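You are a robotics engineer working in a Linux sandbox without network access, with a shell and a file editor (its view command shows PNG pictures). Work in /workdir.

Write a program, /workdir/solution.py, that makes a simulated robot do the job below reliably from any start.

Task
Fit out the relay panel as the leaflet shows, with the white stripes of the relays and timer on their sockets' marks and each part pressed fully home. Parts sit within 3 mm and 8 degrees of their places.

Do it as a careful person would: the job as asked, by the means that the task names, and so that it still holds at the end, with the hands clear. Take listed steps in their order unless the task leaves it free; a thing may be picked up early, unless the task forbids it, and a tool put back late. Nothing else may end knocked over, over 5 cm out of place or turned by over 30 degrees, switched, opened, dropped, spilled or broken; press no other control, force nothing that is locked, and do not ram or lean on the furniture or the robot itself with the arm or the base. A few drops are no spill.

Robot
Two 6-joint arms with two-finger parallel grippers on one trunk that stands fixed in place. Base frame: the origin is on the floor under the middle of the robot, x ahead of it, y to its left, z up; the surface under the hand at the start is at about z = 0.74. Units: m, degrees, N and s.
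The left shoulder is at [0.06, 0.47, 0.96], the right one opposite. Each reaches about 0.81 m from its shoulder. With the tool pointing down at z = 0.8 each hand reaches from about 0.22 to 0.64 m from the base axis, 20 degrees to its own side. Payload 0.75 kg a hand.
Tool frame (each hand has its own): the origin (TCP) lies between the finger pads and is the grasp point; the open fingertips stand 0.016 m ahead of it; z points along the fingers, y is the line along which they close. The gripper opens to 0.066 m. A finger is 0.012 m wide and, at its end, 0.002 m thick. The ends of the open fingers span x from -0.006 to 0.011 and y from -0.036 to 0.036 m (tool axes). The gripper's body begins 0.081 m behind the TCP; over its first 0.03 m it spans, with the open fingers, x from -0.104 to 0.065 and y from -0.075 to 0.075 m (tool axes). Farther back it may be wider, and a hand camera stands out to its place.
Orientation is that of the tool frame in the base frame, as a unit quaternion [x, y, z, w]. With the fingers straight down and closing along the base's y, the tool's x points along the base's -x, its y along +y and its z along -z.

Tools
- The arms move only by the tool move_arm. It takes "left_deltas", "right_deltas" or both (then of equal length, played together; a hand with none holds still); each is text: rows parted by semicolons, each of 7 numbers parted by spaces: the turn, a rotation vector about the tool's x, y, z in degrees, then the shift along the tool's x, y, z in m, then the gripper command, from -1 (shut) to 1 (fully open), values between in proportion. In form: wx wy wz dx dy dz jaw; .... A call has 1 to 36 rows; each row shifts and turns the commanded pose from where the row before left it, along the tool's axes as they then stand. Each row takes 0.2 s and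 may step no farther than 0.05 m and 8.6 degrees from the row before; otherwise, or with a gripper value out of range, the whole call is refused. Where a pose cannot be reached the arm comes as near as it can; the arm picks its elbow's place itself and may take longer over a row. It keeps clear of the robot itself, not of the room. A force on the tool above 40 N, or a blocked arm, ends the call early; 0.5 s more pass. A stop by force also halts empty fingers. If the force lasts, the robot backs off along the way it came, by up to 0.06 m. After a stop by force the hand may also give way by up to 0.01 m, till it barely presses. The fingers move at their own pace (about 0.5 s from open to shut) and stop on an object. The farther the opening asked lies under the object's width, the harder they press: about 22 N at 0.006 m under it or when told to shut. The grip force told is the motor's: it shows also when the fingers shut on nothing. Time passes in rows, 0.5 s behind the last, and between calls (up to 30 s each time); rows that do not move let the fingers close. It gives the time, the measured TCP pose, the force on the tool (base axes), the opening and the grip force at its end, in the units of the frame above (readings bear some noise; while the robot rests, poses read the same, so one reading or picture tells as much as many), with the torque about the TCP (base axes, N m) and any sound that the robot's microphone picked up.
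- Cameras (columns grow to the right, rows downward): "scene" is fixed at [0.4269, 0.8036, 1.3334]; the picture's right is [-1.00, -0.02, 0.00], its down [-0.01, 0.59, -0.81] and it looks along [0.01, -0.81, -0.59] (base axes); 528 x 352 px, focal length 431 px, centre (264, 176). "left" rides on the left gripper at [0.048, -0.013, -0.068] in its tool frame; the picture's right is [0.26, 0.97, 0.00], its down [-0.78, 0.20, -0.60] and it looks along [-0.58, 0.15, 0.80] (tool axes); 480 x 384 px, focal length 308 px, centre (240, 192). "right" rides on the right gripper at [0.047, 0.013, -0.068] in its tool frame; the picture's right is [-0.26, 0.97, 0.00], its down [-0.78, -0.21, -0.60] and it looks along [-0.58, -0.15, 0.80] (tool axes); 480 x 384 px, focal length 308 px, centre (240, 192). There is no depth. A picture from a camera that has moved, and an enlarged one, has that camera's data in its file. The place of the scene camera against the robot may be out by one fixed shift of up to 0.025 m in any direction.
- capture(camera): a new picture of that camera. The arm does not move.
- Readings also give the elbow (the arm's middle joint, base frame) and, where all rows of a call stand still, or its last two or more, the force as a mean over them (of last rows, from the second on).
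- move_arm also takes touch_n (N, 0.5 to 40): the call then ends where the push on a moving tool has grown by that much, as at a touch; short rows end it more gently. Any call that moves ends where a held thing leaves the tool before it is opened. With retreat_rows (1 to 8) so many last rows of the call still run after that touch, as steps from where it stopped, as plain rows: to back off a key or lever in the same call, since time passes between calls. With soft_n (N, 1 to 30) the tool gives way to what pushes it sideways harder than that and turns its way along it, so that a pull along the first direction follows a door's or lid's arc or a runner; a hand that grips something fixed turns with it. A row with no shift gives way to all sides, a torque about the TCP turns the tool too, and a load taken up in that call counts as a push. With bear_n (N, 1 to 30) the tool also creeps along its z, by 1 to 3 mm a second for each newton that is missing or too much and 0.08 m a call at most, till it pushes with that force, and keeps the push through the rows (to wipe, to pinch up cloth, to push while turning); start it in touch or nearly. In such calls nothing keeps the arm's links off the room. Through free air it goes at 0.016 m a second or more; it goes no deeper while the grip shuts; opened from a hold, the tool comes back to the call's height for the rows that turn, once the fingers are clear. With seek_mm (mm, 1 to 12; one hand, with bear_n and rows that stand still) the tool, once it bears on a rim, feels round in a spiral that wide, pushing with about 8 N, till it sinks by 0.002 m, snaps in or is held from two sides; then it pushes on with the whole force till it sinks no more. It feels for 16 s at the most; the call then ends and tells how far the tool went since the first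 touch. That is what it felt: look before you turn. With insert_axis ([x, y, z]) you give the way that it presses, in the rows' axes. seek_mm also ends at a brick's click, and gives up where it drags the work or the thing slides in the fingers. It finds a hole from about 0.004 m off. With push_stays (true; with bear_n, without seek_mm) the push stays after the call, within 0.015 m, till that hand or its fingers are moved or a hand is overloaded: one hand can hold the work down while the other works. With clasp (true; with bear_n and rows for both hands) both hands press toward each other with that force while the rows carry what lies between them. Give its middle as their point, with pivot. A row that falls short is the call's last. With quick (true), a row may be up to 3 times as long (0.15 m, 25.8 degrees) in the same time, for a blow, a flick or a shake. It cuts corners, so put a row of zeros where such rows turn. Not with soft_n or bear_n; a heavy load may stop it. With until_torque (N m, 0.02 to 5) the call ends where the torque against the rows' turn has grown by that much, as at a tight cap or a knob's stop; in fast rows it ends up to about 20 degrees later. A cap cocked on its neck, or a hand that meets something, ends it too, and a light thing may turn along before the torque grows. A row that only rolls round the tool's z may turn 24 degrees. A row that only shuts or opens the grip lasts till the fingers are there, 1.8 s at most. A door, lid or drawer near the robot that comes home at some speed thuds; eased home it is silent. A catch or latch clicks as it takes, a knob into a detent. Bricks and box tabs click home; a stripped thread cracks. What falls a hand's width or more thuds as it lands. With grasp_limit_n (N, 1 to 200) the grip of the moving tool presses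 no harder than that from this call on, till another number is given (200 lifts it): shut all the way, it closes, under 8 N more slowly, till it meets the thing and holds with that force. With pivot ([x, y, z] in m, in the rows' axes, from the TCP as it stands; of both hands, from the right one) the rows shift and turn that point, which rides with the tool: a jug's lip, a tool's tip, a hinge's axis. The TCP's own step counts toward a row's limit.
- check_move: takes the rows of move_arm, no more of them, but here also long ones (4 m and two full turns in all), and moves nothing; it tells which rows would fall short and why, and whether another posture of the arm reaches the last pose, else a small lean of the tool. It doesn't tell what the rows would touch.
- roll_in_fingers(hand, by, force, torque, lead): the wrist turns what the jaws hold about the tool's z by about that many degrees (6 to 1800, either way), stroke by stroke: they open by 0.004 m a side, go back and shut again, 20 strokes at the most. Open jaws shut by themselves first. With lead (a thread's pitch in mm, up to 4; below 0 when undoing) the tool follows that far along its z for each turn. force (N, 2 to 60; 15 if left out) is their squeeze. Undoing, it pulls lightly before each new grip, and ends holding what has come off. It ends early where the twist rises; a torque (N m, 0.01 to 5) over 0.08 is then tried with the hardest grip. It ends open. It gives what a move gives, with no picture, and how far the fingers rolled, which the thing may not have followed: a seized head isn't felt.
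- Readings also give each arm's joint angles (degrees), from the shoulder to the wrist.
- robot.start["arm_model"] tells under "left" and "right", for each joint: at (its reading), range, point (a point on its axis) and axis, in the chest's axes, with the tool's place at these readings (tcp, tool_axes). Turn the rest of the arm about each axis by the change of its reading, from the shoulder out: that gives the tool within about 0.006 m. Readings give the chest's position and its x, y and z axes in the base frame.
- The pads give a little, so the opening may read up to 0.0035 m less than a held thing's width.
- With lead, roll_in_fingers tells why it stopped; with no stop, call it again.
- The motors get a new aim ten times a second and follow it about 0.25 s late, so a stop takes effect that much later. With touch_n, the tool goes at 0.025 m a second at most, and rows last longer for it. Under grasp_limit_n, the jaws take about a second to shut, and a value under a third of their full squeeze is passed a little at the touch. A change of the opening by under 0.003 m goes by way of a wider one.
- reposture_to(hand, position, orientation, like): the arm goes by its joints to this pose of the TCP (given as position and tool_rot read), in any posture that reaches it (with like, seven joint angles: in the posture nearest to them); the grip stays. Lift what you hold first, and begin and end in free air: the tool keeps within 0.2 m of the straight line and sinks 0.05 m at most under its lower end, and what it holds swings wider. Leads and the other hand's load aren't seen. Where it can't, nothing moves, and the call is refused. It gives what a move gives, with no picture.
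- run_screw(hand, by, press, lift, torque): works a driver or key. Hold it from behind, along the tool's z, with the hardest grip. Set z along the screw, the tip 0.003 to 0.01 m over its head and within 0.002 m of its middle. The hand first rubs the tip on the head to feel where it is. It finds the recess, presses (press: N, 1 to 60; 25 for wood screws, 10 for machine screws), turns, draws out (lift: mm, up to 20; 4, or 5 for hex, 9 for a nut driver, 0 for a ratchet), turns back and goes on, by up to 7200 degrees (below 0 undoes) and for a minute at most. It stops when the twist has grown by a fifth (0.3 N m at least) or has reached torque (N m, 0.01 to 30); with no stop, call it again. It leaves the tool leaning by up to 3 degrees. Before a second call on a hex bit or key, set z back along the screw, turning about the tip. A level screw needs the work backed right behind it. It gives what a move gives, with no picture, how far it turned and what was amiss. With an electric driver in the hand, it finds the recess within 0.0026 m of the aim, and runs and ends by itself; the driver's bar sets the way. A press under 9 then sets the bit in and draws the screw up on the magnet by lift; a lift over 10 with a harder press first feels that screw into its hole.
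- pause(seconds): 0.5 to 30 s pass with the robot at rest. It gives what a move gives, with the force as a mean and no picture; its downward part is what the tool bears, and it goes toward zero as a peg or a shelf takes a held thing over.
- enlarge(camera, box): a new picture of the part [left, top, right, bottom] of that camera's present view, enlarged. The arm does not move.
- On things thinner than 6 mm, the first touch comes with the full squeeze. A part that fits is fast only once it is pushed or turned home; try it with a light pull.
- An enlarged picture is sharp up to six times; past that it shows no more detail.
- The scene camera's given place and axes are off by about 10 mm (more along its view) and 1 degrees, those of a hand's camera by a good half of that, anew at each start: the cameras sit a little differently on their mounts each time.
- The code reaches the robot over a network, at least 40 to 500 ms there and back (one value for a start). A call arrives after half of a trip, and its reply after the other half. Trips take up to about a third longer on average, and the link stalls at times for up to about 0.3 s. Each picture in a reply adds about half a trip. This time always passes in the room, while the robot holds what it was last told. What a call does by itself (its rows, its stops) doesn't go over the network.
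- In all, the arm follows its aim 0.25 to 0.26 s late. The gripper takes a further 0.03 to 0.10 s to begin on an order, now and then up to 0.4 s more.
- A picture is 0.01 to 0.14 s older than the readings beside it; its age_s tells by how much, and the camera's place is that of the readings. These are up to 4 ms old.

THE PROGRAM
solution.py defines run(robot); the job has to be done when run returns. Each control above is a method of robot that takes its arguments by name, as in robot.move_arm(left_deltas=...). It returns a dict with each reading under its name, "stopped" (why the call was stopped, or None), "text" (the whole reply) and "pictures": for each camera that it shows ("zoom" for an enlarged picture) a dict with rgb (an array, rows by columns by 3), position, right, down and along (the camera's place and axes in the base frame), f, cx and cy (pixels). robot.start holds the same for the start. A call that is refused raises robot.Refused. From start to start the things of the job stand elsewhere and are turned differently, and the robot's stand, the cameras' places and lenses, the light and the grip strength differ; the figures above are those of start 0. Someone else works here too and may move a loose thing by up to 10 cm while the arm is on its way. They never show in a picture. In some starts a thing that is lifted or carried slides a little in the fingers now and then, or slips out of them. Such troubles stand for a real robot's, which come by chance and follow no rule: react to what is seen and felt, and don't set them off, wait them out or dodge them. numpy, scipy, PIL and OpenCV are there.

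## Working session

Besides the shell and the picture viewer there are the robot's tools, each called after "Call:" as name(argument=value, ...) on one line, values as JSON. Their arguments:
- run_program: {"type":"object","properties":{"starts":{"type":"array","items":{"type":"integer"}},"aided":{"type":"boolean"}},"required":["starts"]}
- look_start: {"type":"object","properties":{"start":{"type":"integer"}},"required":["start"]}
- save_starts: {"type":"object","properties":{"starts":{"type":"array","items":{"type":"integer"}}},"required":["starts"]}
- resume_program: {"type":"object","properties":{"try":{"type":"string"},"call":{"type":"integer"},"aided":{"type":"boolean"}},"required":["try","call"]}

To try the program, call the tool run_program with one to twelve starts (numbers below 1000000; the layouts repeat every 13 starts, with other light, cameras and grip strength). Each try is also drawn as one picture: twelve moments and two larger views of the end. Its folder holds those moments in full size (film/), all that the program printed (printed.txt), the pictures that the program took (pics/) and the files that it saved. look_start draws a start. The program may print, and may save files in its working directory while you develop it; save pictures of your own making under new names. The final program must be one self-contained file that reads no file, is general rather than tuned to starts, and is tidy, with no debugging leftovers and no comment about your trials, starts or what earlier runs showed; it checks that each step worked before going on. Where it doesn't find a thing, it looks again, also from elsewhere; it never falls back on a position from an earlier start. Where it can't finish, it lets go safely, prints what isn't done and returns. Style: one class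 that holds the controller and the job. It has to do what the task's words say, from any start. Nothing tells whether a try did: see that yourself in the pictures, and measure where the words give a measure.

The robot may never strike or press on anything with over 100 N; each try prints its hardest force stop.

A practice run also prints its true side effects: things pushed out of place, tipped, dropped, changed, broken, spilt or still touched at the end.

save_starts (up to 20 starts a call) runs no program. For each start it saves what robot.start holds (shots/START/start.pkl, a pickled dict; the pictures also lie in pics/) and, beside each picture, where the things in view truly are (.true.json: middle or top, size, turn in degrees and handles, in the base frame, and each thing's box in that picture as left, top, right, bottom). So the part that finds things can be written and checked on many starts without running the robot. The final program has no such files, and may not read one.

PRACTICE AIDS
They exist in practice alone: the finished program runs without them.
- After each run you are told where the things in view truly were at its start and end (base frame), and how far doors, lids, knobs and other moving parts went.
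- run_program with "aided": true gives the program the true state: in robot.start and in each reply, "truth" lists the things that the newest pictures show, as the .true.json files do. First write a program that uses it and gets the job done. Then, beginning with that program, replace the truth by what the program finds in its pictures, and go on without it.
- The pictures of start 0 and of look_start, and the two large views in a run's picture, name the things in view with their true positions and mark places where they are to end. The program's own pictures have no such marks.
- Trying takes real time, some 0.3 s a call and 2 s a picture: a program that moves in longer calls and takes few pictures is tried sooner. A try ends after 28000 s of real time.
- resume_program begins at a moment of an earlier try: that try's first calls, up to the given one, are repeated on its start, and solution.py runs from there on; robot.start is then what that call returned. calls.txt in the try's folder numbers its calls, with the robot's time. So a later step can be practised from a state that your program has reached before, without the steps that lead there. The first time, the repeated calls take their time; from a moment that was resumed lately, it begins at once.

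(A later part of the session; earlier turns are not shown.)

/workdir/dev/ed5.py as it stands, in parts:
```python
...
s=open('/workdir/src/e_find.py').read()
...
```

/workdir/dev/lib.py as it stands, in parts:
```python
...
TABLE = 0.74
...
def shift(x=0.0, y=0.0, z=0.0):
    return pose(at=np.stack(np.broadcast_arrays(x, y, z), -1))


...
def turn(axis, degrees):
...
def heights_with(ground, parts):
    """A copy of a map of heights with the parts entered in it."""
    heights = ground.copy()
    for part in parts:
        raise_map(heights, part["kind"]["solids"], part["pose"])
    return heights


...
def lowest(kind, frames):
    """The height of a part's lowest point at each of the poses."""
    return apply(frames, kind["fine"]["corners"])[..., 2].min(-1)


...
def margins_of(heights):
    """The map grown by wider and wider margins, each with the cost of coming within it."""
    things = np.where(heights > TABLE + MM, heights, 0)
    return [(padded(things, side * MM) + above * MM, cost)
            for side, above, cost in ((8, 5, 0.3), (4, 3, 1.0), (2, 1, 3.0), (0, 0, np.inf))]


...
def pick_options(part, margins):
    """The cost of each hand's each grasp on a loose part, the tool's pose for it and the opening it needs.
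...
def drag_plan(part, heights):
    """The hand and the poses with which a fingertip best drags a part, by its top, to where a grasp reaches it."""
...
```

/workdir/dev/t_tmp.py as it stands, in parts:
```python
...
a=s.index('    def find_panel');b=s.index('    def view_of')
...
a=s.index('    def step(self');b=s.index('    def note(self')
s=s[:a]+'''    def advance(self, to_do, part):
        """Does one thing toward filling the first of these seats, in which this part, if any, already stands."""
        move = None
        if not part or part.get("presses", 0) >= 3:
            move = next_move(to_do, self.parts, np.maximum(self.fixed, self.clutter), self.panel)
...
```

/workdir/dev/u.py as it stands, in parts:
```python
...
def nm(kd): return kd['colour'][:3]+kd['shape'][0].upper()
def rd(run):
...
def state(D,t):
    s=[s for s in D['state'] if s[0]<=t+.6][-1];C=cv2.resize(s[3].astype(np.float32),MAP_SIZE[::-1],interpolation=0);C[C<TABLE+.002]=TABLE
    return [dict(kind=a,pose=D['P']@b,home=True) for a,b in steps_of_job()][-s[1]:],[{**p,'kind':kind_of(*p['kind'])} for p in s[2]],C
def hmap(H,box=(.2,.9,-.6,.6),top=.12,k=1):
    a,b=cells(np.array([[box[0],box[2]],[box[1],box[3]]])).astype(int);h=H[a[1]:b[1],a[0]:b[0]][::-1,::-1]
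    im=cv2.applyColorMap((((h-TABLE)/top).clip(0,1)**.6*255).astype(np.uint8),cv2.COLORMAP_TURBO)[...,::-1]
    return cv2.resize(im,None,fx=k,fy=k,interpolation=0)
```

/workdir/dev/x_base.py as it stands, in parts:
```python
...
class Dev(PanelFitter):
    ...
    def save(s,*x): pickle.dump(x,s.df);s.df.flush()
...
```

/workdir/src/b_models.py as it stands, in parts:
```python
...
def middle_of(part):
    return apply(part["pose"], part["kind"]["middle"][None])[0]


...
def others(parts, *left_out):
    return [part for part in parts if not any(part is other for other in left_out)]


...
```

View /workdir/runs/041_start174/film.png

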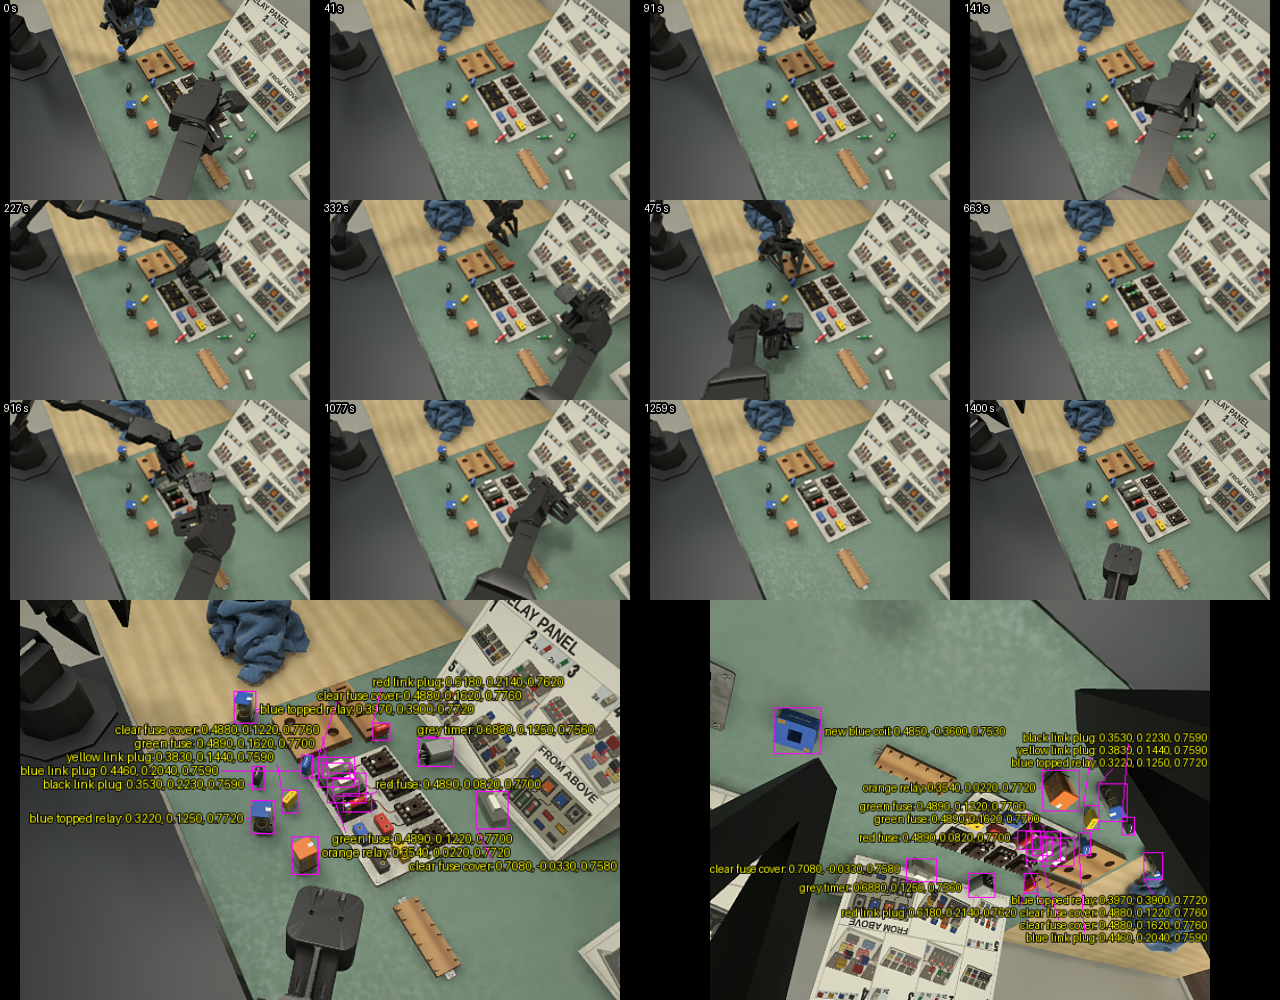

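```bash
cd /workdir; cat src/d_arm.py; cat src/d_map.py
```

```text
# ---------------------------------------------------------------- the arms' geometry

SIDE = {"left": 1, "right": -1}
OTHER = {"left": "right", "right": "left"}
SHOULDER = {hand: np.array([0.06, 0.47 * side, 0.96]) for hand, side in SIDE.items()}
ELBOW_AHEAD, UPPER_ARM, FOREARM, HAND = 0.0595, 0.3, 0.3, 0.1997
STRETCH = 0.602  # the farthest that a wrist gets from its shoulder
FULL_OPENING = 0.066

# For each joint: its angle when the arm is drawn back, its greatest angle, and its stiffness in N m per radian.
PARKED = np.array([0.0, -35, 115, 0, 90, 0])
JOINT_ENDS = np.array([170, 69.8, 170, 170, 122, 173])
SPRINGS = np.array([80, 330, 280, 65, 110, 30])

# Points in the tool's frame: where the pads grip, where the fingers end, and about where the camera sits.
PAD = np.array([3.5, 0, 11]) * MM
TIP = np.array([3.5, 0, 16]) * MM
CAMERA = np.array([48, 0, -68]) * MM


def forward(hand, angles):
    """Tool pose for joint angles in degrees."""
    waist, shoulder, elbow, twist, wrist, roll = np.moveaxis(angles, -1, 0)
    return (shift(*SHOULDER[hand]) @ turn("z", waist) @ turn("y", shoulder) @ shift(ELBOW_AHEAD, 0, UPPER_ARM)
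            @ turn("y", elbow) @ shift(z=FOREARM) @ turn("z", twist) @ turn("y", wrist) @ turn("z", roll)
            @ shift(z=HAND))


def wrist_of(hand, tool):
    """The wrist's place, from the shoulder."""
    return tool[..., :3, 3] - HAND * tool[..., :3, 2] - SHOULDER[hand]


def joints(hand, tool):
    """Joint angles for a tool pose; a pose out of reach is drawn toward the shoulder."""
    x, y, z = np.moveaxis(wrist_of(hand, tool), -1, 0)
    out = np.minimum(np.hypot(x, y), np.sqrt(np.maximum(STRETCH ** 2 - z ** 2, 0)))
    upper, kink = np.hypot(ELBOW_AHEAD, UPPER_ARM), np.arctan2(ELBOW_AHEAD, UPPER_ARM)
    bend = np.arccos(np.clip((out ** 2 + z ** 2 - upper ** 2 - FOREARM ** 2) / (2 * upper * FOREARM), -1, 1))
    lean = np.arctan2(out, z) - np.arctan2(FOREARM * np.sin(bend), upper + FOREARM * np.cos(bend))
    waist = np.arctan2(y, x)
    forearm = turn("z", np.degrees(waist)) @ turn("y", np.degrees(lean + bend))
    rest = np.swapaxes(forearm, -1, -2) @ tool
    return np.degrees(np.stack([waist, lean - kink, bend + kink, np.arctan2(rest[..., 1, 2], rest[..., 0, 2]),
                                np.arccos(np.clip(rest[..., 2, 2], -1, 1)),
                                np.arctan2(rest[..., 2, 1], -rest[..., 2, 0])], -1))


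def strain(hand, tool):
    """How near a pose takes the arm to its limits: 0 is easy, infinite is out of reach."""
    waist, shoulder, elbow, twist, wrist, roll = np.moveaxis(joints(hand, tool), -1, 0)
    near = np.array([ramp(norm(wrist_of(hand, tool)), 0.54, 0.595), ramp(np.abs(waist), 90, 110),
                     ramp(shoulder, 63, 69.5), ramp(elbow, 130, 150), ramp(np.abs(twist), 60, 120),
                     ramp(wrist, 35, 14), ramp(wrist, 105, 120), ramp(np.abs(roll), 150, 168)])
    return np.where(near.max(0) < 1, (near ** 2).sum(0), np.inf)


def droop(angles):
    """How far gravity pulls each joint past its command, after a move downward."""
    shoulder, elbow, _, wrist = np.moveaxis(np.radians(angles[..., 1:5]), -1, 0)
    reach = np.stack([np.sin(shoulder + 0.2), np.sin(shoulder + elbow), np.sin(shoulder + elbow + wrist)], -1)
    return reach @ np.array([[0, 0.5, 0, 0, 0, 0], [0, 0.3, 0.1, 0, 0, 0], [0, 0.1, 0.1, 0, 0.1, 0]])


def flexing(hand, angles, force):
    """By how many degrees a force on the tool bends each of the soft joints."""
    levers = (forward(hand, angles + 0.01 * np.eye(6)) - forward(hand, angles))[:, :3, 3] / np.radians(0.01)
    return np.degrees(levers @ force / SPRINGS)


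def pushing(hand, tool, depth):
    """The pose to aim at, about `depth` lower, so that the soft joints push straight down from this one."""
    angles = joints(hand, tool)
    bend = flexing(hand, angles, -0.1 * UP)
    return forward(hand, angles + bend * depth / (forward(hand, angles) - forward(hand, angles + bend))[2, 3])


def between(a, b, shares):
    """Poses along the straight way from a to b."""
    return a @ nudge(offset(a, b) * np.asarray(shares)[:, None])


def paced(path, stride):
    """Picks the rows of a move from a finely divided path, so that it starts and ends gently."""
    steps = offset(path[:-1], path[1:])
    along = np.r_[0, np.cumsum(np.maximum(norm(steps[:, :3]) / stride, norm(steps[:, 3:]) / np.radians(7.5)))]
    count = int(along[-1]) + 4
    pace = np.minimum(np.minimum(np.arange(1, count + 1) / 2, np.arange(count, 0, -1) / 4), 1)
    place = np.interp(np.cumsum(pace) / pace.sum() * along[-1], along, np.arange(len(path)))
    index = np.minimum(place.astype(int), len(steps) - 1)
    return path[index] @ nudge(steps[index] * (place - index)[:, None])


def arm_points(hand, tool):
    """Points along the middle of an arm, from its shoulder to its tool."""
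    angles = joints(hand, tool)
    elbow = turn("z", angles[..., 0]) @ turn("y", angles[..., 1]) @ shift(ELBOW_AHEAD, 0, UPPER_ARM)
    knots = [0 * elbow[..., :3, 3], elbow[..., :3, 3], wrist_of(hand, tool), tool[..., :3, 3] - SHOULDER[hand]]
    return SHOULDER[hand] + np.concatenate([np.linspace(a, b, 6, axis=-2) for a, b in zip(knots, knots[1:])], -2)


def arms_apart(hand, tools, other):
    """For each pose of a hand, how near the middle of its arm comes to that of the other arm."""
    return norm(arm_points(hand, tools)[:, :, None] - arm_points(OTHER[hand], other)).min((1, 2))


def finger_plane(tool):
    """The steepest way up along which the fingers slide past what lies between them."""
    return unit(UP - tool[:3, 1] * tool[2, 1])


def hand_solids(opening):
    """The fingers, the gripper with its cameras and the wrist, in the tool's frame."""
    return finger_solids(opening) + [
        block(0, 0, 48, opening / MM + 64, -72, -50, "black"), block(-7, 0, 64, 162, -98, -72, "black"),
        block(56, 0, 24, 56, -92, -64, "black"), block(-82, 0, 80, 50, -140, -92, "black"),
        block(-12, 0, 64, 66, -240, -98, "black")]


def hand_points(opening):
    """Points on the fingers and, with some room to spare, round the gripper, its camera and the wrist."""
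    def grid(x0, x1, y0, y1, z, step):
        xs, ys = (np.linspace(a, b, int((b - a) / step) + 2) for a, b in ((x0, x1), (y0, y1)))
        return [(x, y, z) for x in xs for y in ys]

    levels, spans = (-72, -47, -28, 17), ((-33, -33, -19, -1), (33, 33, 18, 8), (0, 2, 4, 0), (36, 32, 23, 2))
    finger = np.array([point for z in (17, 14, 11, 8, 4, 0, -5, -10, -16, -22, -28, -37, -47, -60)
                       for point in grid(*(np.interp(z, levels, span) for span in spans), z, 10)])
    finger = finger * MM + [0, opening / 2, 0]
    body = (grid(-44, 30, -86, 86, -67, 13) + grid(-44, 30, -86, 86, -100, 22) + grid(42, 71, -30, 30, -63, 13)
            + grid(42, 71, -30, 30, -90, 15) + grid(-110, -50, -29, 29, -89, 15) + grid(-127, -60, -29, 29, -108, 20))
    for z in (-130, -165, -200, -235):
        body += grid(-48, 35, -40, 40, z, 28)
    return np.vstack([finger, finger * [1, -1, 1], np.array(body) * MM])


# ---------------------------------------------------------------- calibration

JOINT_DOUBT = [0.9, 0.5, 0.5, 3.0, 2.5, 3.0]
MOUNT_DOUBT = [0.15 * MM] * 3 + [np.radians(0.3)] * 3


def panel_pose(errors):
    return shift(errors[0], errors[1], TABLE) @ turn("z", errors[2])


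def arm_errors(errors, hand):
    """A hand's joint offsets and the nudge of its camera, out of all the calibrated numbers."""
    return errors[3:].reshape(2, 2, 6)[list(SIDE).index(hand)]


def calibrate(errors, mounts, sightings):
    """Finds the panel's place and the arms' errors that explain where the cameras saw the panel."""
    doubt = np.r_[1, 1, 30, (JOINT_DOUBT + MOUNT_DOUBT) * 2]
    stacks = {hand: [np.array(column) for column in zip(*seen)] for hand, seen in sightings.items() if seen}

    def misfits(guess):
        rows = []
        for hand, (angles, cameras, scales) in stacks.items():
            offsets, mount = arm_errors(guess, hand)
            expected = forward(hand, angles + offsets) @ nudge(mount) @ mounts[hand]
            rows.append(scales @ offset(expected, panel_pose(guess) @ cameras)[..., None])
        return np.concatenate(rows)[..., 0]

    for outlier in (1e6, 100, 20):
        now = misfits(errors)
        rates = np.array([(misfits(errors + step) - now).ravel() / 1e-4 for step in np.diag(doubt) * 1e-4])
        weighted = rates * np.repeat(1 / (1 + (now ** 2).sum(1) / outlier), 6)
        errors = errors - doubt * np.linalg.solve(weighted @ rates.T + np.eye(len(doubt)),
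                                                  weighted @ now.ravel() + errors / doubt)
    return errors


# ---------------------------------------------------------------- maps of the bench

CELL = 0.002
MAP_CORNER = np.array([0.15, -0.8])
MAP_SIZE = (420, 792)
BENCH_EDGE = 0.23
COARSE = 2
LEVELS = np.array([1, 7, 13, 20, 28, 37, 48, 62, 80, 105, 140, 190, 270]) * MM
SIGNS = ("red", "green", "blue", "yellow", "orange", "grey", "black", "thing")


def cells(points):
    """The column and row of each point on a map."""
    return ((points[..., :2] - MAP_CORNER) / CELL)[..., ::-1]


@functools.cache
def ground_plan(step=1):
    """The x and y of each cell of a map."""
    return np.moveaxis(np.mgrid[:MAP_SIZE[0]:step, :MAP_SIZE[1]:step], 0, -1) * CELL + MAP_CORNER


def bare_map():
    """The bench, and the robot's own base at its near edge."""
    heights = np.full(MAP_SIZE, TABLE, np.float32)
    heights[:int((0.19 - MAP_CORNER[0]) / CELL)] = 0.84
    return heights


def raise_map(heights, solids, frame):
    """Enters the solids, standing at this pose, in a map of heights."""
    for rings, _ in solids:
        rings = apply(frame, rings)
        normals, anchors = facets(rings)
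        at = cells(rings.reshape(-1, 3))[:, ::-1]
        box = tuple(slice(*np.clip([int(low), int(high) + 2], 0, size))
                    for low, high, size in zip(at.min(0), at.max(0), MAP_SIZE))
        ground = np.moveaxis(np.mgrid[box], 0, -1) * CELL + MAP_CORNER
        rise = np.where(np.abs(normals[:, 2]) < 1e-6, 1e-6, normals[:, 2])
        level = ((normals * anchors).sum(1) - ground @ normals[:, :2].T) / rise
        top, bottom = level[..., rise > 0].min(-1), level[..., rise < 0].max(-1)
        heights[box] = np.maximum(heights[box], np.where(top > bottom, top, 0))
    return heights


def heights_with(ground, parts):
    """A copy of a map of heights with the parts entered in it."""
    heights = ground.copy()
    for part in parts:
        raise_map(heights, part["kind"]["solids"], part["pose"])
    return heights


def padded(heights, margin):
    """The map with everything grown sideways by the margin."""
    size = 2 * round(margin / CELL) + 1
    return cv2.dilate(heights, cv2.getStructuringElement(cv2.MORPH_ELLIPSE, (size, size)))


def headroom(heights, frames, points):
    """How far the points stand above the map, at the least, for each of the poses."""
    placed = apply(frames, points)
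    return (placed[..., 2] - np.maximum(lookup(heights, cells(placed).clip(0)), TABLE)).min(-1)


def cast_votes(views):
    """For points over the bench: the share of the views that show each colour there, and how many views do."""
    plan = ground_plan(COARSE)
    votes = np.zeros((len(LEVELS), *plan.shape[:2], len(SIGNS) + 1), np.uint16)
    for view in views:
        rgb = cv2.GaussianBlur(view["rgb"], (0, 0), 1.0)
        like = likeness(view, rgb)
        bench = like["mat"] + like["wood"] * (1 - like["yellow"]) * (1 - like["orange"])
        like["thing"] = 1 - bench * ramp(unrest(rgb, 5), 0.24, 0.12)
        layers = np.dstack([like[name] for name in SIGNS] + [view["free"]]) * view["free"][..., None] * 100
        layers = [np.ascontiguousarray(three, np.uint8) for three in np.dsplit(layers, 3)]
        for level, tally in zip(LEVELS, votes):
            to_bench = np.array([[0, CELL * COARSE, MAP_CORNER[0]], [CELL * COARSE, 0, MAP_CORNER[1]],
                                 [0, 0, TABLE + level], [0, 0, 1]])
            if view["camera"][2, 3] > TABLE + level + 0.02:
                warp = lens(view) @ inverse(view["camera"])[:3] @ to_bench
                tally += np.dstack([cv2.warpPerspective(three, warp, plan.shape[1::-1], flags=cv2.WARP_INVERSE_MAP)
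                                    for three in layers])
    seen = votes[..., -1] / np.float32(100)
    return {name: votes[..., k] / (100 * seen + 1e-3) for k, name in enumerate(SIGNS)}, seen


def clutter_of(views, things, known):
    """Map of how high other things than the known ones may stand, where no bare bench was seen.

    The tall things, the leaflets, lean away from the robot, and nothing stands close before the robot.
    """
    shares, seen = cast_votes([without(view, things, 5) for view in views])
    strange = padded(np.where(ground_plan()[..., 0] > BENCH_EDGE, known, 0), 0.04)[::COARSE, ::COARSE] < TABLE + MM
    filled = np.cumprod(np.where(seen < 2, strange & (shares["thing"] + (seen < 1) > 0.75), shares["thing"] > 0.8), 0)
    heights = np.r_[0, LEVELS[1:], LEVELS[-1]].astype(np.float32)[filled.sum(0)]
    heights[ground_plan(COARSE)[..., 0] < np.where(seen[0] < 3, 0.34, BENCH_EDGE + 0.02)] = 0
    heights = cv2.morphologyEx(heights, cv2.MORPH_CLOSE, np.ones((3, 3)))
    heights = cv2.morphologyEx(heights, cv2.MORPH_OPEN, cv2.getStructuringElement(cv2.MORPH_ELLIPSE, (7, 7)))
    heights *= cv2.dilate(heights, np.ones((7, 7))) > 0.015
    for before, row, x in zip(heights, heights[1:], ground_plan(COARSE)[:, 0, 0]):
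        sloping = np.minimum(np.maximum(before, 0.04) + 1.8 * CELL * COARSE, LEVELS[-1])
        row[:] = np.where((x > 0.68) & (before > 0.02), sloping, np.minimum(row, sloping))
    return TABLE + cv2.resize(heights, MAP_SIZE[::-1], interpolation=cv2.INTER_NEAREST)


def sites_of(shares, seen, fixed):
    """For each colour, places where something stands that is neither fixed nor large; the likeliest first."""
    plan, low = ground_plan(COARSE), LEVELS < 0.07
    large = cv2.blur(np.where(seen[0] < 1, 1, shares["thing"][0]), (21, 21)) > 0.8
    large = cv2.dilate(large.astype(np.uint8), np.ones((11, 11))) & (padded(fixed, 0.05)[::COARSE, ::COARSE] <= TABLE)
    above = TABLE + LEVELS[low, None, None] > padded(fixed, 0.006)[::COARSE, ::COARSE] + 0.005
    weight = above * (large == 0) * (plan[..., 0] > BENCH_EDGE) * seen[low] / (seen[low] + 1) * (seen[low] > 1.5)
    sites = {}
    for name, share in shares.items():
        share = share[low] * shares["thing"][low]
        share = weight * np.array([cv2.GaussianBlur(one, (0, 0), 1.2) - 0.6 * cv2.blur(one, (25, 25)) for one in share])
        most = share.max(0)
        peaks = np.argwhere((most == cv2.dilate(most, np.ones((13, 13)))) & (most > 0.14))
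        sites[name] = [np.r_[plan[row, column], TABLE + LEVELS[share[:, row, column].argmax()]]
                       for row, column in sorted(peaks, key=lambda cell: -most[tuple(cell)])[:40]]
    return sites
```

```bash
cd /workdir; cat dev/x_base.py; cat dev/mkresume.py; cat dev/u.py; cat dev/rep.py; cat dev/t_l9.py; cat dev/final.py; tail -30 runs/041_start174/calls.txt | cut -c1-160
```

```text
import pickle,time,traceback
cv2.setNumThreads(1)
np.set_printoptions(precision=1,suppress=True,linewidth=200)
U=np.array([1e3]*3+[57.3]*3)
def kind_named(n):
    if 'timer' in n: return kind_of('relay','grey')
    if 'fuse cover' in n: return kind_of('cover','grey')
    for s in('fuse','plug','relay'):
        if n.endswith(s): return kind_of(s,n.split()[0])
def nm(kd): return kd['colour'][:3]+kd['shape'][0].upper()
class Dev(PanelFitter):
    def __init__(s,robot):
        s.logf=open('log.txt','w');s.df=open('data.pkl','wb');s.n=0;s.now=[];s.calls=0;s.t0=time.time()
        class R:
            def __getattr__(_,n):
                f=getattr(robot,n)
                if n in('start','Refused'): return f
                def g(**k):
                    s.calls+=1;r=f(**k)
                    if n in('capture','enlarge'): t=r.get('truth') or [];s.now=t['things'] if isinstance(t,dict) else t
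                    if r.get('heard'): s.note('heard',r['heard'])
                    return r
                return g
        super().__init__(R())
    def note(s,*w):
        if w[0]=='step': return s.save('state',s.reading['time'],w[1],[{**p,'kind':(p['kind']['shape'],p['kind']['colour'])} for p in s.parts],s.clutter[::2,::2].astype(np.float16))
        if 'MISHAP' in str(w[0]) and not isinstance(w[1],RuntimeError): w=(*w,[l for l in traceback.format_exc().splitlines() if 'File' in l][-4:])
        if str(w[0]).startswith('===='): w=(*w[:-1],w[-1]*1e3,'call',s.calls,'cpu %.0f real %.0f'%(time.process_time(),time.time()-s.t0))
        print('%.0f'%s.reading['time'],*['%.2f'%x if isinstance(x,(float,np.floating)) else ' '.join(str(x).split()) for x in w],file=s.logf,flush=True)
        if s.reading['time']>LIMIT and str(w[0]).startswith('===='): raise SystemError('time')
    def save(s,*x): pickle.dump(x,s.df);s.df.flush()
    def look(s,*a,**k):
        v=super().look(*a,**k);v['n']=s.n;s.n+=1
        s.save('view',{**v,'truth':s.now,'t':s.reading['time'],'rgb':cv2.imencode('.png',v['rgb'])[1].ravel(),'free':cv2.imencode('.png',v['free'])[1].ravel()});return v
    def find_panel(s):
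        V=super().find_panel();s.save('cal',s.panel,[(v['camera'],v['balance']) for v in V],s.errors,s.mounts,s.sightings);return V
    def seen(s,what,f,V,g,fits=None):
        P=s.panel;d=P[:3,3]-[round((P[0,3]-.03)/.05)*.05+.03,round((P[1,3]-.01)/.05)*.05+.01,.74]
        c=[t for t in s.now if kind_named(t['name']) is f['kind']];o=''
        if c: t=min(c,key=lambda t:norm(t['centre']+d-middle_of(f)));o=('err',(middle_of(f)-t['centre']-d)*1e3,'tilt',t['tilt'],int(np.degrees(np.arccos(f['pose'][2,2].clip(-1,1)))),'yaw',t['yaw'],int(np.degrees(np.arctan2(-f['pose'][1,1],-f['pose'][0,1]))))
        s.note(what,[v['n'] for v in V],nm(f['kind']),'g',f['grade'],'o',f['outline'],*(('from',nm(g['kind']),g['grade'],fits[0]['grade'],len(fits)) if fits else ()),'moved',(middle_of(f)-middle_of(g))*1e3,int(norm(offset(g['pose'],f['pose'])[3:])*57.3),*o,f.get('stripe',''))
        s.save('fit',what,[(v['n'],v['camera']) for v in V],f['kind']['shape'],f['kind']['colour'],f['pose'],(g['kind']['shape'],g['kind']['colour'],g['pose']))
    def play(s,h,o,**k):
        a=s.aim[h];r=super().play(h,o,**k);s.save('move',h,np.array([a,*o]),s.read_pose(h),s.tool(h),s.reading[h+'_wrist_force'],s.reading['time'],s.opening(h))
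        if not r: s.note('stop' if k else 'STOPPED',str(s.reading['stopped'])[:110],[l for l in s.reading['text'].split('\n') if 'short' in l])
        return r
LIMIT=3500
def run(robot):
    s=Dev(robot)
    try: s.fit_out()
    except Exception: s.note([l for l in traceback.format_exc().splitlines() if 'File' in l][-4:],traceback.format_exc().splitlines()[-1])
    s.note('END cpu %.0f real %.0f'%(time.process_time(),time.time()-s.t0),'home',sum(bool(p.get('home')) for p in s.parts))
"""RUN time [exp.py]: builds a solution.py that goes on from the state saved at that step"""
exec(open('/workdir/dev/u.py').read())
import base64,zlib,subprocess,re
run,t=sys.argv[1],float(sys.argv[2]);D=rd(run)
s=[s for s in D['state'] if s[0]<=t+.6][-1];c=D['cal'][0]
bal={v['hand']:v['balance'] for v in D['view']} if len(c)<6 else c[5]
blob=base64.b64encode(zlib.compress(pickle.dumps((s,c[2],c[3],bal))))
open('/workdir/dev/x_state.py','w').write('''import base64,zlib
STATE=%r
def restored(robot):
    s=Dev(robot);st,s.errors,s.mounts,s.balance=pickle.loads(zlib.decompress(base64.b64decode(STATE)))
    raise_map(s.bench,STATION,s.panel);s.parts=[{**p,'kind':kind_of(*p['kind'])} for p in st[2]]
    C=cv2.resize(st[3].astype(np.float32),MAP_SIZE[::-1],interpolation=0);C[C<TABLE+.002]=TABLE;s.clutter=C
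    s.latched=sum(bool(p.get('home') or p.get('snapped')) for p in s.parts)
    s.save('cal',s.panel,[],s.errors,s.mounts,{},s.balance)
    for h in SIDE: s.jaws[h]=s.opening(h)
    s.seats=[dict(kind=a,pose=s.panel@b,home=True) for a,b in steps_of_job()];return s,s.seats[-st[1]:]
class Started:
    def __init__(s,robot):
        s.r=robot;s.start=dict(robot.pause(seconds=0.5));s.start['pictures']={h:robot.capture(camera=h)['pictures'][h] for h in SIDE}
    def __getattr__(s,n): return getattr(s.r,n)
def go_on(s,to_do): s.work(to_do)
def run(robot):
    s,to_do=restored(Started(robot))
    try: go_on(s,to_do)
    except Exception: s.note([l for l in traceback.format_exc().splitlines() if 'File' in l][-4:],traceback.format_exc().splitlines()[-1])
    s.note('END cpu %%.0f real %%.0f'%%(time.process_time(),time.time()-s.t0),'home',sum(bool(p.get('home')) for p in s.parts))
'''%blob)
subprocess.run(['python3','/workdir/dev/build.py','/workdir/dev/x_base.py','/workdir/dev/x_state.py',*sys.argv[3:]])
L=[l for l in open(f'/workdir/runs/{run}/calls.txt') if re.search(r'(\d+\.\d+) s',l) and abs(float(re.search(r'(\d+\.\d+) s',l).group(1))-s[0])<4]
print('state at',s[0]);print(*[l[:70] for l in L],sep='\n')
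import os; os.environ['OPENBLAS_NUM_THREADS']='1'
import sys,pickle,time,glob
from PIL import Image
for _f in sorted(glob.glob('/workdir/src/*.py')): exec(compile(open(_f).read(),_f,'exec'))
np.set_printoptions(precision=2,suppress=True,linewidth=170)
U=np.array([1e3]*3+[57.3]*3)
def draw(view,items,scale=1,box=None,col=(255,0,255)):
    im=cv2.resize(view['rgb'],None,fx=scale,fy=scale,interpolation=cv2.INTER_CUBIC)
    fr=cv2.resize(view['free'],im.shape[1::-1],interpolation=cv2.INTER_NEAREST);im[fr==0]=im[fr==0]//2+np.uint8([50,0,0])
    for model,T in items:
        M=inverse(view['camera'])@T;idx=visible_edges(model,inverse(M)[:3,3]);Y=apply(M,model['points'][idx])
        for u,v in (project(view,Y[Y[:,2]>0.01])+0.5)*scale-0.5:
            if abs(u)<1e4 and abs(v)<1e4: cv2.circle(im,(int(u*16),int(v*16)),10,col,-1,cv2.LINE_AA,4)
    if box is not None: im=im[int(box[1]*scale):int(box[3]*scale),int(box[0]*scale):int(box[2]*scale)]
    return im
def crop(view,p,half=0.05,n=200):
    Y=apply(inverse(view['camera']),np.array([p]))[0];c=project(view,Y);k=n/2/(half*view['f']/Y[2])
    A=np.array([[k,0,n/2-k*c[0]],[0,k,n/2-k*c[1]]])
    return dict(balance=view.get('balance'),burnt=view.get('burnt'),rgb=cv2.warpAffine(view['rgb'],A,(n,n),flags=cv2.INTER_CUBIC),free=cv2.warpAffine(view['free'],A,(n,n),flags=cv2.INTER_NEAREST),camera=view['camera'],f=view['f']*k,centre=A@np.r_[view['centre'],1])
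def sheet(ims,cols,out='/workdir/view/a.png',labels=None):
    h,w=ims[0].shape[:2];S=np.zeros((-(-len(ims)//cols)*h,cols*w,3),np.uint8)
    for i,im in enumerate(ims):
        im=np.ascontiguousarray(im if im.shape[:2]==(h,w) else cv2.resize(im,(w,h)))
        if labels:
            for c,t in(((0,0,0),3),((255,255,0),1)): cv2.putText(im,str(labels[i]),(2,12),0,.42,c,t,cv2.LINE_AA)
        S[i//cols*h:i//cols*h+h,i%cols*w:i%cols*w+w]=im
    Image.fromarray(S).save(out)
def nominal(start,h):
    m=start['arm_model'][h];u,_,vt=np.linalg.svd(np.array(m['tool_axes']).T)
    return inverse(pose(u@vt,np.array(m['tcp'])+[0,0,.96]))@camera_of(start['pictures'][h])
def kind_named(n):
    if 'timer' in n: return kind_of('relay','grey')
    if 'fuse cover' in n: return kind_of('cover','grey')
    for s in('fuse','plug','relay'):
        if n.endswith(s): return kind_of(s,n.split()[0])
def truths(P,T):
    d=P[:3,3]-[round((P[0,3]-.03)/.05)*.05+.03,round((P[1,3]-.01)/.05)*.05+.01,.74];out=[]
    for t in T:
        if kind_named(t['name']) and not any(norm(t['centre']+d-o[1])<.01 for o in out): out.append((kind_named(t['name']),t['centre']+d,t))
    return out

def unpack(v):
    if v['rgb'].ndim==1: v['rgb']=cv2.imdecode(v['rgb'],1);v['free']=cv2.imdecode(v['free'],0)
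    return v
def load(k):
    P,V,T=pickle.load(open(f'/workdir/dev/sv/{k}.pkl','rb'))
    for v in V: unpack(v);v['burnt']=(v['rgb'].max(2)>=248).mean()>.2
    for h in SIDE:
        W=[v for v in V if v['hand']==h];b=balance_of(W,P)
        for v in W: v['balance']=b
    return P,V,T,raise_map(bare_map(),STATION,P)
def nm(kd): return kd['colour'][:3]+kd['shape'][0].upper()
def rd(run):
    f=open(glob.glob(f'/workdir/runs/{run}/data.pkl')[0],'rb');D={'view':[],'fit':[],'state':[],'move':[],'cal':[]}
    while 1:
        try: x=pickle.load(f)
        except Exception: break
        D[x[0]].append(x[1] if x[0]=='view' else x[1:])
    if D['cal']:
        D['P']=D['cal'][0][0];D['ns']=len(D['cal'][0][1]);D['fx']=raise_map(bare_map(),STATION,D['P'])
        for v,(c,b) in zip(D['view'],D['cal'][0][1]): v['camera']=c;v['balance']=b
    return D
def state(D,t):
    s=[s for s in D['state'] if s[0]<=t+.6][-1];C=cv2.resize(s[3].astype(np.float32),MAP_SIZE[::-1],interpolation=0);C[C<TABLE+.002]=TABLE
    return [dict(kind=a,pose=D['P']@b,home=True) for a,b in steps_of_job()][-s[1]:],[{**p,'kind':kind_of(*p['kind'])} for p in s[2]],C
def hmap(H,box=(.2,.9,-.6,.6),top=.12,k=1):
    a,b=cells(np.array([[box[0],box[2]],[box[1],box[3]]])).astype(int);h=H[a[1]:b[1],a[0]:b[0]][::-1,::-1]
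    im=cv2.applyColorMap((((h-TABLE)/top).clip(0,1)**.6*255).astype(np.uint8),cv2.COLORMAP_TURBO)[...,::-1]
    return cv2.resize(im,None,fx=k,fy=k,interpolation=0)
"""replace(file, name, text): swaps a top-level def or a method by name"""
import re
def put(p,text):
    p='/workdir/src/'+p;s=open(p).read()
    ind=re.match(r'\n*( *)',text).group(1)
    for chunk in re.split(r'\n+(?=%sdef )'%ind,text.strip('\n')):
        name=re.match(r' *def (\w+)',chunk).group(1)
        m=re.search(r'^%sdef %s\(.*?(?=\n+%s[^ \n]|\n*\Z)'%(ind,name,' {0,%d}'%len(ind)),s,re.S|re.M)
        s=s[:m.start()]+chunk+s[m.end():] if m else s.rstrip('\n')+('\n\n' if ind else '\n\n\n')+chunk+'\n'
    open(p,'w').write(s)
def sub(p,*pairs):
    p='/workdir/src/'+p if '/' not in p else p;s=open(p).read()
    for a,b in zip(pairs[::2],pairs[1::2]):
        assert a in s,a
        s=s.replace(a,b)
    open(p,'w').write(s)
exec(open('/workdir/dev/u.py').read())
cv2.setNumThreads(1)
import re
for run in sys.argv[2:]:
    D=rd(run);L=open('/workdir/runs/'+run+'/log.txt').read().splitlines()
    for l in L:
        w=l.split()
        if '==== MOVE' in l and re.search(sys.argv[1],l):
            to_do,parts,C=state(D,float(w[0]));t=time.time()
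            m=next_move(to_do,parts,np.maximum(heights_with(D['fx'],[p for p in parts if p.get('home')]),C),D['P'])
            x=''
            if 'tool' in m:
                Hf=heights_with(np.full(MAP_SIZE,TABLE,np.float32),[p for p in parts if p.get('home')])
                x=(m['tool'][:3,2],m['tool'][:3,1],m['width'],crowding(margins_of(Hf),np.array([m['tool']]*2),np.array([m['opening'],m['width']])))
            print(run,' '.join(w[:7]),'->',nm(m['part']['kind']),'%.2f'%m['cost'],m.get('hand'),*x,'%.1fs'%(time.time()-t),flush=True)
"""src -> solution.py without the logging hooks"""
import glob,re,ast,sys
s=''.join(open(f).read() for f in sorted(glob.glob('/workdir/src/*.py')))
s=re.sub(r'\n    def (note|seen)\(self, \*\w+\):\n        pass\n','',s)
s=re.sub(r'^ +self\.(note|seen)\(.*\n','',s,flags=re.M)
T=ast.parse(s)
open(sys.argv[1] if sys.argv[1:] else '/workdir/solution.py','w').write(s)
for i,l in enumerate(s.splitlines()):
    if len(l)>120 or l!=l.rstrip(): print('long',i+1)
loads={n.id for n in ast.walk(T) if isinstance(n,ast.Name) and isinstance(n.ctx,ast.Load)}|{n.attr for n in ast.walk(T) if isinstance(n,ast.Attribute) and isinstance(n.ctx,ast.Load)}
for n in ast.walk(T):
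    if isinstance(n,ast.FunctionDef):
        if n.name not in loads: print('unused def',n.name)
        ld={m.id for m in ast.walk(n) if isinstance(m,ast.Name) and isinstance(m.ctx,ast.Load)}
        for v in {m.id for m in ast.walk(n) if isinstance(m,ast.Name) and isinstance(m.ctx,ast.Store)}|{a.arg for a in n.args.args}:
            if v not in ld and v!='_': print('unused var',n.name,v)
    if isinstance(n,ast.Attribute) and isinstance(n.ctx,ast.Store) and n.attr not in loads: print('unused attr',n.attr)
for n in T.body:
    if isinstance(n,ast.Assign):
        for m in ast.walk(n.targets[0]):
            if isinstance(m,ast.Name) and m.id not in loads: print('unused const',m.id)
import builtins
st={n.id for n in ast.walk(T) if isinstance(n,ast.Name) and isinstance(n.ctx,ast.Store)}|{n.name for n in ast.walk(T) if isinstance(n,(ast.FunctionDef,ast.ClassDef,ast.ExceptHandler))}|{n.arg for n in ast.walk(T) if isinstance(n,ast.arg)}|{(n.asname or n.name) for n in ast.walk(T) if isinstance(n,ast.alias)}
print('undefined',{n.id for n in ast.walk(T) if isinstance(n,ast.Name)}-st-set(dir(builtins)),len(s.splitlines()),'lines')
543 1312.5 s enlarge
544 1316.7 s move_arm
545 1316.8 s enlarge
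546 1323.0 s move_arm
547 1327.4 s move_arm
548 1327.5 s enlarge
549 1332.5 s move_arm
550 1332.5 s enlarge
551 1338.7 s move_arm
552 1342.9 s move_arm
553 1343.0 s enlarge
554 1348.1 s move_arm
555 1348.2 s enlarge
556 1349.2 s reposture_to
557 1355.2 s move_arm
558 1356.0 s reposture_to
559 1360.4 s move_arm
560 1360.5 s enlarge
561 1365.3 s move_arm
562 1365.4 s enlarge
563 1372.2 s move_arm
564 1376.4 s move_arm
565 1376.7 s enlarge
566 1381.7 s move_arm
567 1381.8 s enlarge
568 1388.0 s move_arm
569 1392.5 s move_arm
570 1392.5 s enlarge
571 1395.7 s move_arm
572 1400.0 s move_arm
```

```bash
cd /workdir; cat > dev/t_far.py <<'E'
exec(open('/workdir/dev/u.py').read())
cv2.setNumThreads(1)
D=rd('040_start161');print(D['P'][:3,3],[(round(s[0]),s[1]) for s in D['state']])
t=[s[0] for s in D['state'] if s[1]==9][0]
to_do,parts,C=state(D,t)
for p in parts: print(nm(p['kind']),middle_of(p)*1e3,p.get('home'))
cov=[p for p in parts if p['kind']['shape']=='cover' and not p.get('home')][0]
cov['pose']=shift(.708,-.033,TABLE)@turn('z',-102);cov['pose']=shift(z=TABLE-lowest(cov['kind'],cov['pose']))@cov['pose']
H=heights_with(np.maximum(D['fx'],C),parts)
Image.fromarray(hmap(H,(.25,.95,-.5,.4),top=.2,k=2)).save('/workdir/view/a.png')
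Hp=heights_with(np.maximum(D['fx'],C),others(parts,cov))
try: h,path=drag_plan(cov,Hp);print(h,path[0],path[-1])
except RuntimeError as e: print(e)
print(pick_options(cov,margins_of(Hp))[0].min())
E
python3 dev/t_far.py; sed -n 1,138p src/b_models.py
```

```text
[0.52 0.06 0.74] [(464, 14), (516, 14), (585, 14), (585, 13), (651, 13), (722, 13), (722, 12), (801, 12), (801, 11), (864, 11), (952, 11), (1015, 11), (1015, 10), (1068, 10), (1139, 10), (1139, 9), (1200, 9), (1240, 9), (1240, 8), (1328, 8), (1328, 7), (1408, 7), (1408, 6), (1484, 6), (1484, 5), (1562, 5), (1602, 5), (1602, 4), (1672, 4), (1767, 4), (1767, 3), (1893, 3), (1893, 2), (1980, 2), (1980, 1), (2082, 1)]
bluP [440.12 207.09 758.79] None
greC [482.1  125.63 774.7 ] True
greC [635.25 -75.1  756.94] None
redF [482.09  85.63 769.  ] True
greR [681.95 128.42 755.23] None
bluR [391.14 392.94 771.78] None
redP [612.76 218.   759.95] None
bluR [315.14 126.78 769.73] None
yelP [377.41 147.42 758.78] None
oraR [348.09  24.02 771.17] None
greF [482.1  125.63 769.  ] True
greF [482.11 165.63 769.  ] True
blaP [346.8  223.78 756.61] None
greC [482.11 165.63 774.7 ] True
no grasp and no fingertip reaches the part
inf


# ---------------------------------------------------------------- the things of the job
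# The panel's x points away from the robot. A part's frame is that of its seat on the panel.

ALONG_X = turn("y", 90)
FUSE_SEATS = [(-42, 102), (-42, 62), (-42, 22)]
PLUG_SEATS = {"red": (-18, -36), "yellow": (-18, -96), "blue": (-62, -36), "black": (-62, -96)}
RELAY_SEATS = [(50, 93), (50, 31), (50, -31), (50, -93)]
RELAY_RESTS = [(x, y) for x in (-61, 5) for y in (202, 268)]
PLUG_RESTS = [(80, y) for y in (174, 218, 262, 306)]
HOLDER_TOP = 17
ENTRY = {"fuse": 12.6 * MM, "cover": 19 * MM, "plug": 14.5 * MM, "relay": 12.5 * MM}


def panel_solids():
    solids = [block(0, 0, 176, 262, 0, 6.8, "white", 3)]
    solids += [rod(81 * a, 124 * b, 3.4, 6.8, 8, "steel") for a in (-1, 1) for b in (-1, 1)]
    for x, y in RELAY_SEATS:
        solids += [block(x, y, 58, 46.2, 7, 15, "black"), block(x, y, 34.6, 33, 15, 24.2, "black", 1.5),
                   block(x - 14.7, y, 5.9, 7.7, 24.2, 24.4, "white"), rod(x, y, 4.1, 24.2, 24.3, "black")]
        for side in (-1, 1):
            solids += [block(x + side * 23.1, y + end, 11.7, 1.6, 15, 18.5, "black") for end in (-22.4, 22.4)]
            solids += [rod(x + side * 23.2, y + 11.13 * (k - 1.5), 2.9, 17.1, 17.2, "steel") for k in range(4)]
    for x, y in FUSE_SEATS:
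        solids.append(block(x, y, 71.6, 35.7, 7, 17, "black"))
        for side in (-1, 1):
            solids += [block(x + side * 21, y, 8.9, 13.9, 17, 21.7, "brass"),
                       block(x + side * 27.9, y, 1.9, 11.8, 17, 33.8, "black")]
            solids += [block(x + side * 21, y + jaw, 8.9, 3.1, 17, 34.2, "brass") for jaw in (-9.3, 9.3)]
    for colour, (x, y) in PLUG_SEATS.items():
        solids.append(block(x, y, 19.8, 39.8, 7, 24.6, colour, 2))
        for pin in (-9.5, 9.5):
            solids += [rod(x, y + pin, 3.3, 24.9, 25, "brass"), rod(x, y + pin, 1.95, 25, 25.1, "black")]
    return solids


def holder_solids():
    """The wooden holders that are screwed down beside the panel."""
    solids = [block(-28, 235, 124, 124, 0, HOLDER_TOP, "wood"), block(80, 240, 44, 164, 0, HOLDER_TOP, "wood"),
              block(-60, -240, 44, 128, 0, 6.3, "wood")]
    solids += [rod(x, y, 11.8, HOLDER_TOP, HOLDER_TOP + 0.1, "clear") for x, y in RELAY_RESTS]
    solids += [block(x, y, 25.6, 5.6, HOLDER_TOP, HOLDER_TOP + 0.1, "black") for x, y in PLUG_RESTS]
    return solids + [block(-60 + x, -240 + y + side, 6.4, 2, 6.3, 12, "wood")
                     for x in (-18, 18) for y in (-46, 0, 46) for side in (-9, 9)]


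def fuse_solids(colour):
    return [rod(0, 0, 6.85, -15.6, 15.6, colour, ALONG_X), rod(0, 0, 7.18, 15.6, 25.35, "steel", ALONG_X),
            rod(0, 0, 7.18, -25.35, -15.6, "steel", ALONG_X)]


def cover_solids(colour):
    return [block(0, 0, 64, 27.9, 0, 23.3, colour), block(0, 0, 30, 12, 23.3, 35.3, colour, 2.5),
            block(0, 0, 30, 12, 35.3, 35.4, "white", 2.5)]


def plug_solids(colour):
    return [block(0, 0, 13, 31, 0, 22.1, colour, 2.5),
            block(0, 0, 1.6, 19, 22.1, 22.2, "black" if colour == "yellow" else "white"),
            rod(0, -9.5, 1.9, -15.3, 0, "steel", sides=8), rod(0, 9.5, 1.9, -15.3, 0, "steel", sides=8)]


def relay_solids(colour):
    """A relay, or with a grey case the timer. The pins come last."""
    stripe = np.array([(0.3, -3.55), (50.8, -3.55), (50.8, 3.55), (0.3, 3.55)])
    solids = [block(0, 0, 32.8, 32.8, 0, 5.1, "black", 2),
              block(0, 0, 32.7, 32.7, 5.1, 49.2, "clear" if colour == "blue" else colour, 1.5),
              block(0, 0, 32.8, 32.8, 49.2, 50.8, colour, 1.5), block(-12.2, 0, 9.3, 7.1, 50.8, 51, "white"),
              prism(stripe, 16.6, 16.8, "steel", turn("y", -90)), rod(0, 0, 3.85, -12.8, 0, "black", sides=8)]
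    if colour == "grey":
        solids.append(rod(3.8, 0, 9.2, 50.8, 55, "black"))
    return solids + [rod(8.6 * np.cos(angle), 8.6 * np.sin(angle), 1.35, -10.8, 0, "steel", sides=6)
                     for angle in np.radians(np.arange(22.5, 360, 45))]


def finger_solids(opening):
    """The tapering ends of the two fingers and then their shafts, in the tool's frame."""
    def ring(x0, x1, y0, y1, z):
        return [(x0, y0, z), (x1, y0, z), (x1, y1, z), (x0, y1, z)]

    rings = np.array([ring(-29, 28, 4.3, 29, -50), ring(-17.8, 16.7, 4.3, 21.2, -28), ring(-2, 8, 0, 1.75, 16)])
    rings = rings * MM + [0, opening / 2, 0]
    return [(piece, "black") for pair in (rings[1:], rings[:2]) for piece in (pair, pair[:, ::-1] * [1, -1, 1])]


STATION = panel_solids() + holder_solids()
SHAPES = {"fuse": fuse_solids, "cover": cover_solids, "plug": plug_solids, "relay": relay_solids}


@functools.cache
def rough_panel():
    model = make_model(panel_solids(), 9)
    open_above = ~hidden(model, 9 * UP, model["spots"] + model["spot_normals"] * 1e-4)
    return {**model, **{name: model[name][open_above] for name in ("spots", "spot_normals", "colours")}}


@functools.cache
def kind_of(shape, colour):
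    """What is known of one kind of part."""
    solids = SHAPES[shape](colour)
    fine = make_model(solids, 1.2)
    return {"shape": shape, "colour": colour, "solids": solids, "fine": fine,
            "rough": make_model(solids[:-8] if shape == "relay" else solids, 3),
            "middle": (fine["corners"].min(0) + fine["corners"].max(0)) / 2}


def name_of(kind):
    name = f"{kind['colour']} {kind['shape']}"
    return {"grey cover": "fuse cover", "grey relay": "timer"}.get(name, name)


def steps_of_job():
    """The kinds of part and their seats on the panel, in the leaflet's order."""
    steps = [("fuse", colour, at, 29) for colour, at in zip(("green", "green", "red"), FUSE_SEATS)]
    steps += [("cover", "grey", at, 17) for at in FUSE_SEATS]
    steps += [("plug", colour, at, 26.3) for colour, at in PLUG_SEATS.items()]
    steps += [("relay", colour, at, 25.3) for colour, at in zip(("blue", "orange", "blue", "grey"), RELAY_SEATS)]
    return [(kind_of(shape, colour), shift(x * MM, y * MM, z * MM)) for shape, colour, (x, y), z in steps]


def middle_of(part):
    return apply(part["pose"], part["kind"]["middle"][None])[0]


def bodies(parts):
    return [(part["kind"]["solids"], part["pose"]) for part in parts]


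def others(parts, *left_out):
    return [part for part in parts if not any(part is other for other in left_out)]


def lacking(parts):
    """The kinds of which the job needs more than these parts."""
    needed = [kind for kind, _ in steps_of_job()]
    return [kind for kind in {id(kind): kind for kind in needed}.values()
            if sum(part["kind"] is kind for part in parts) < sum(other is kind for other in needed)]
```

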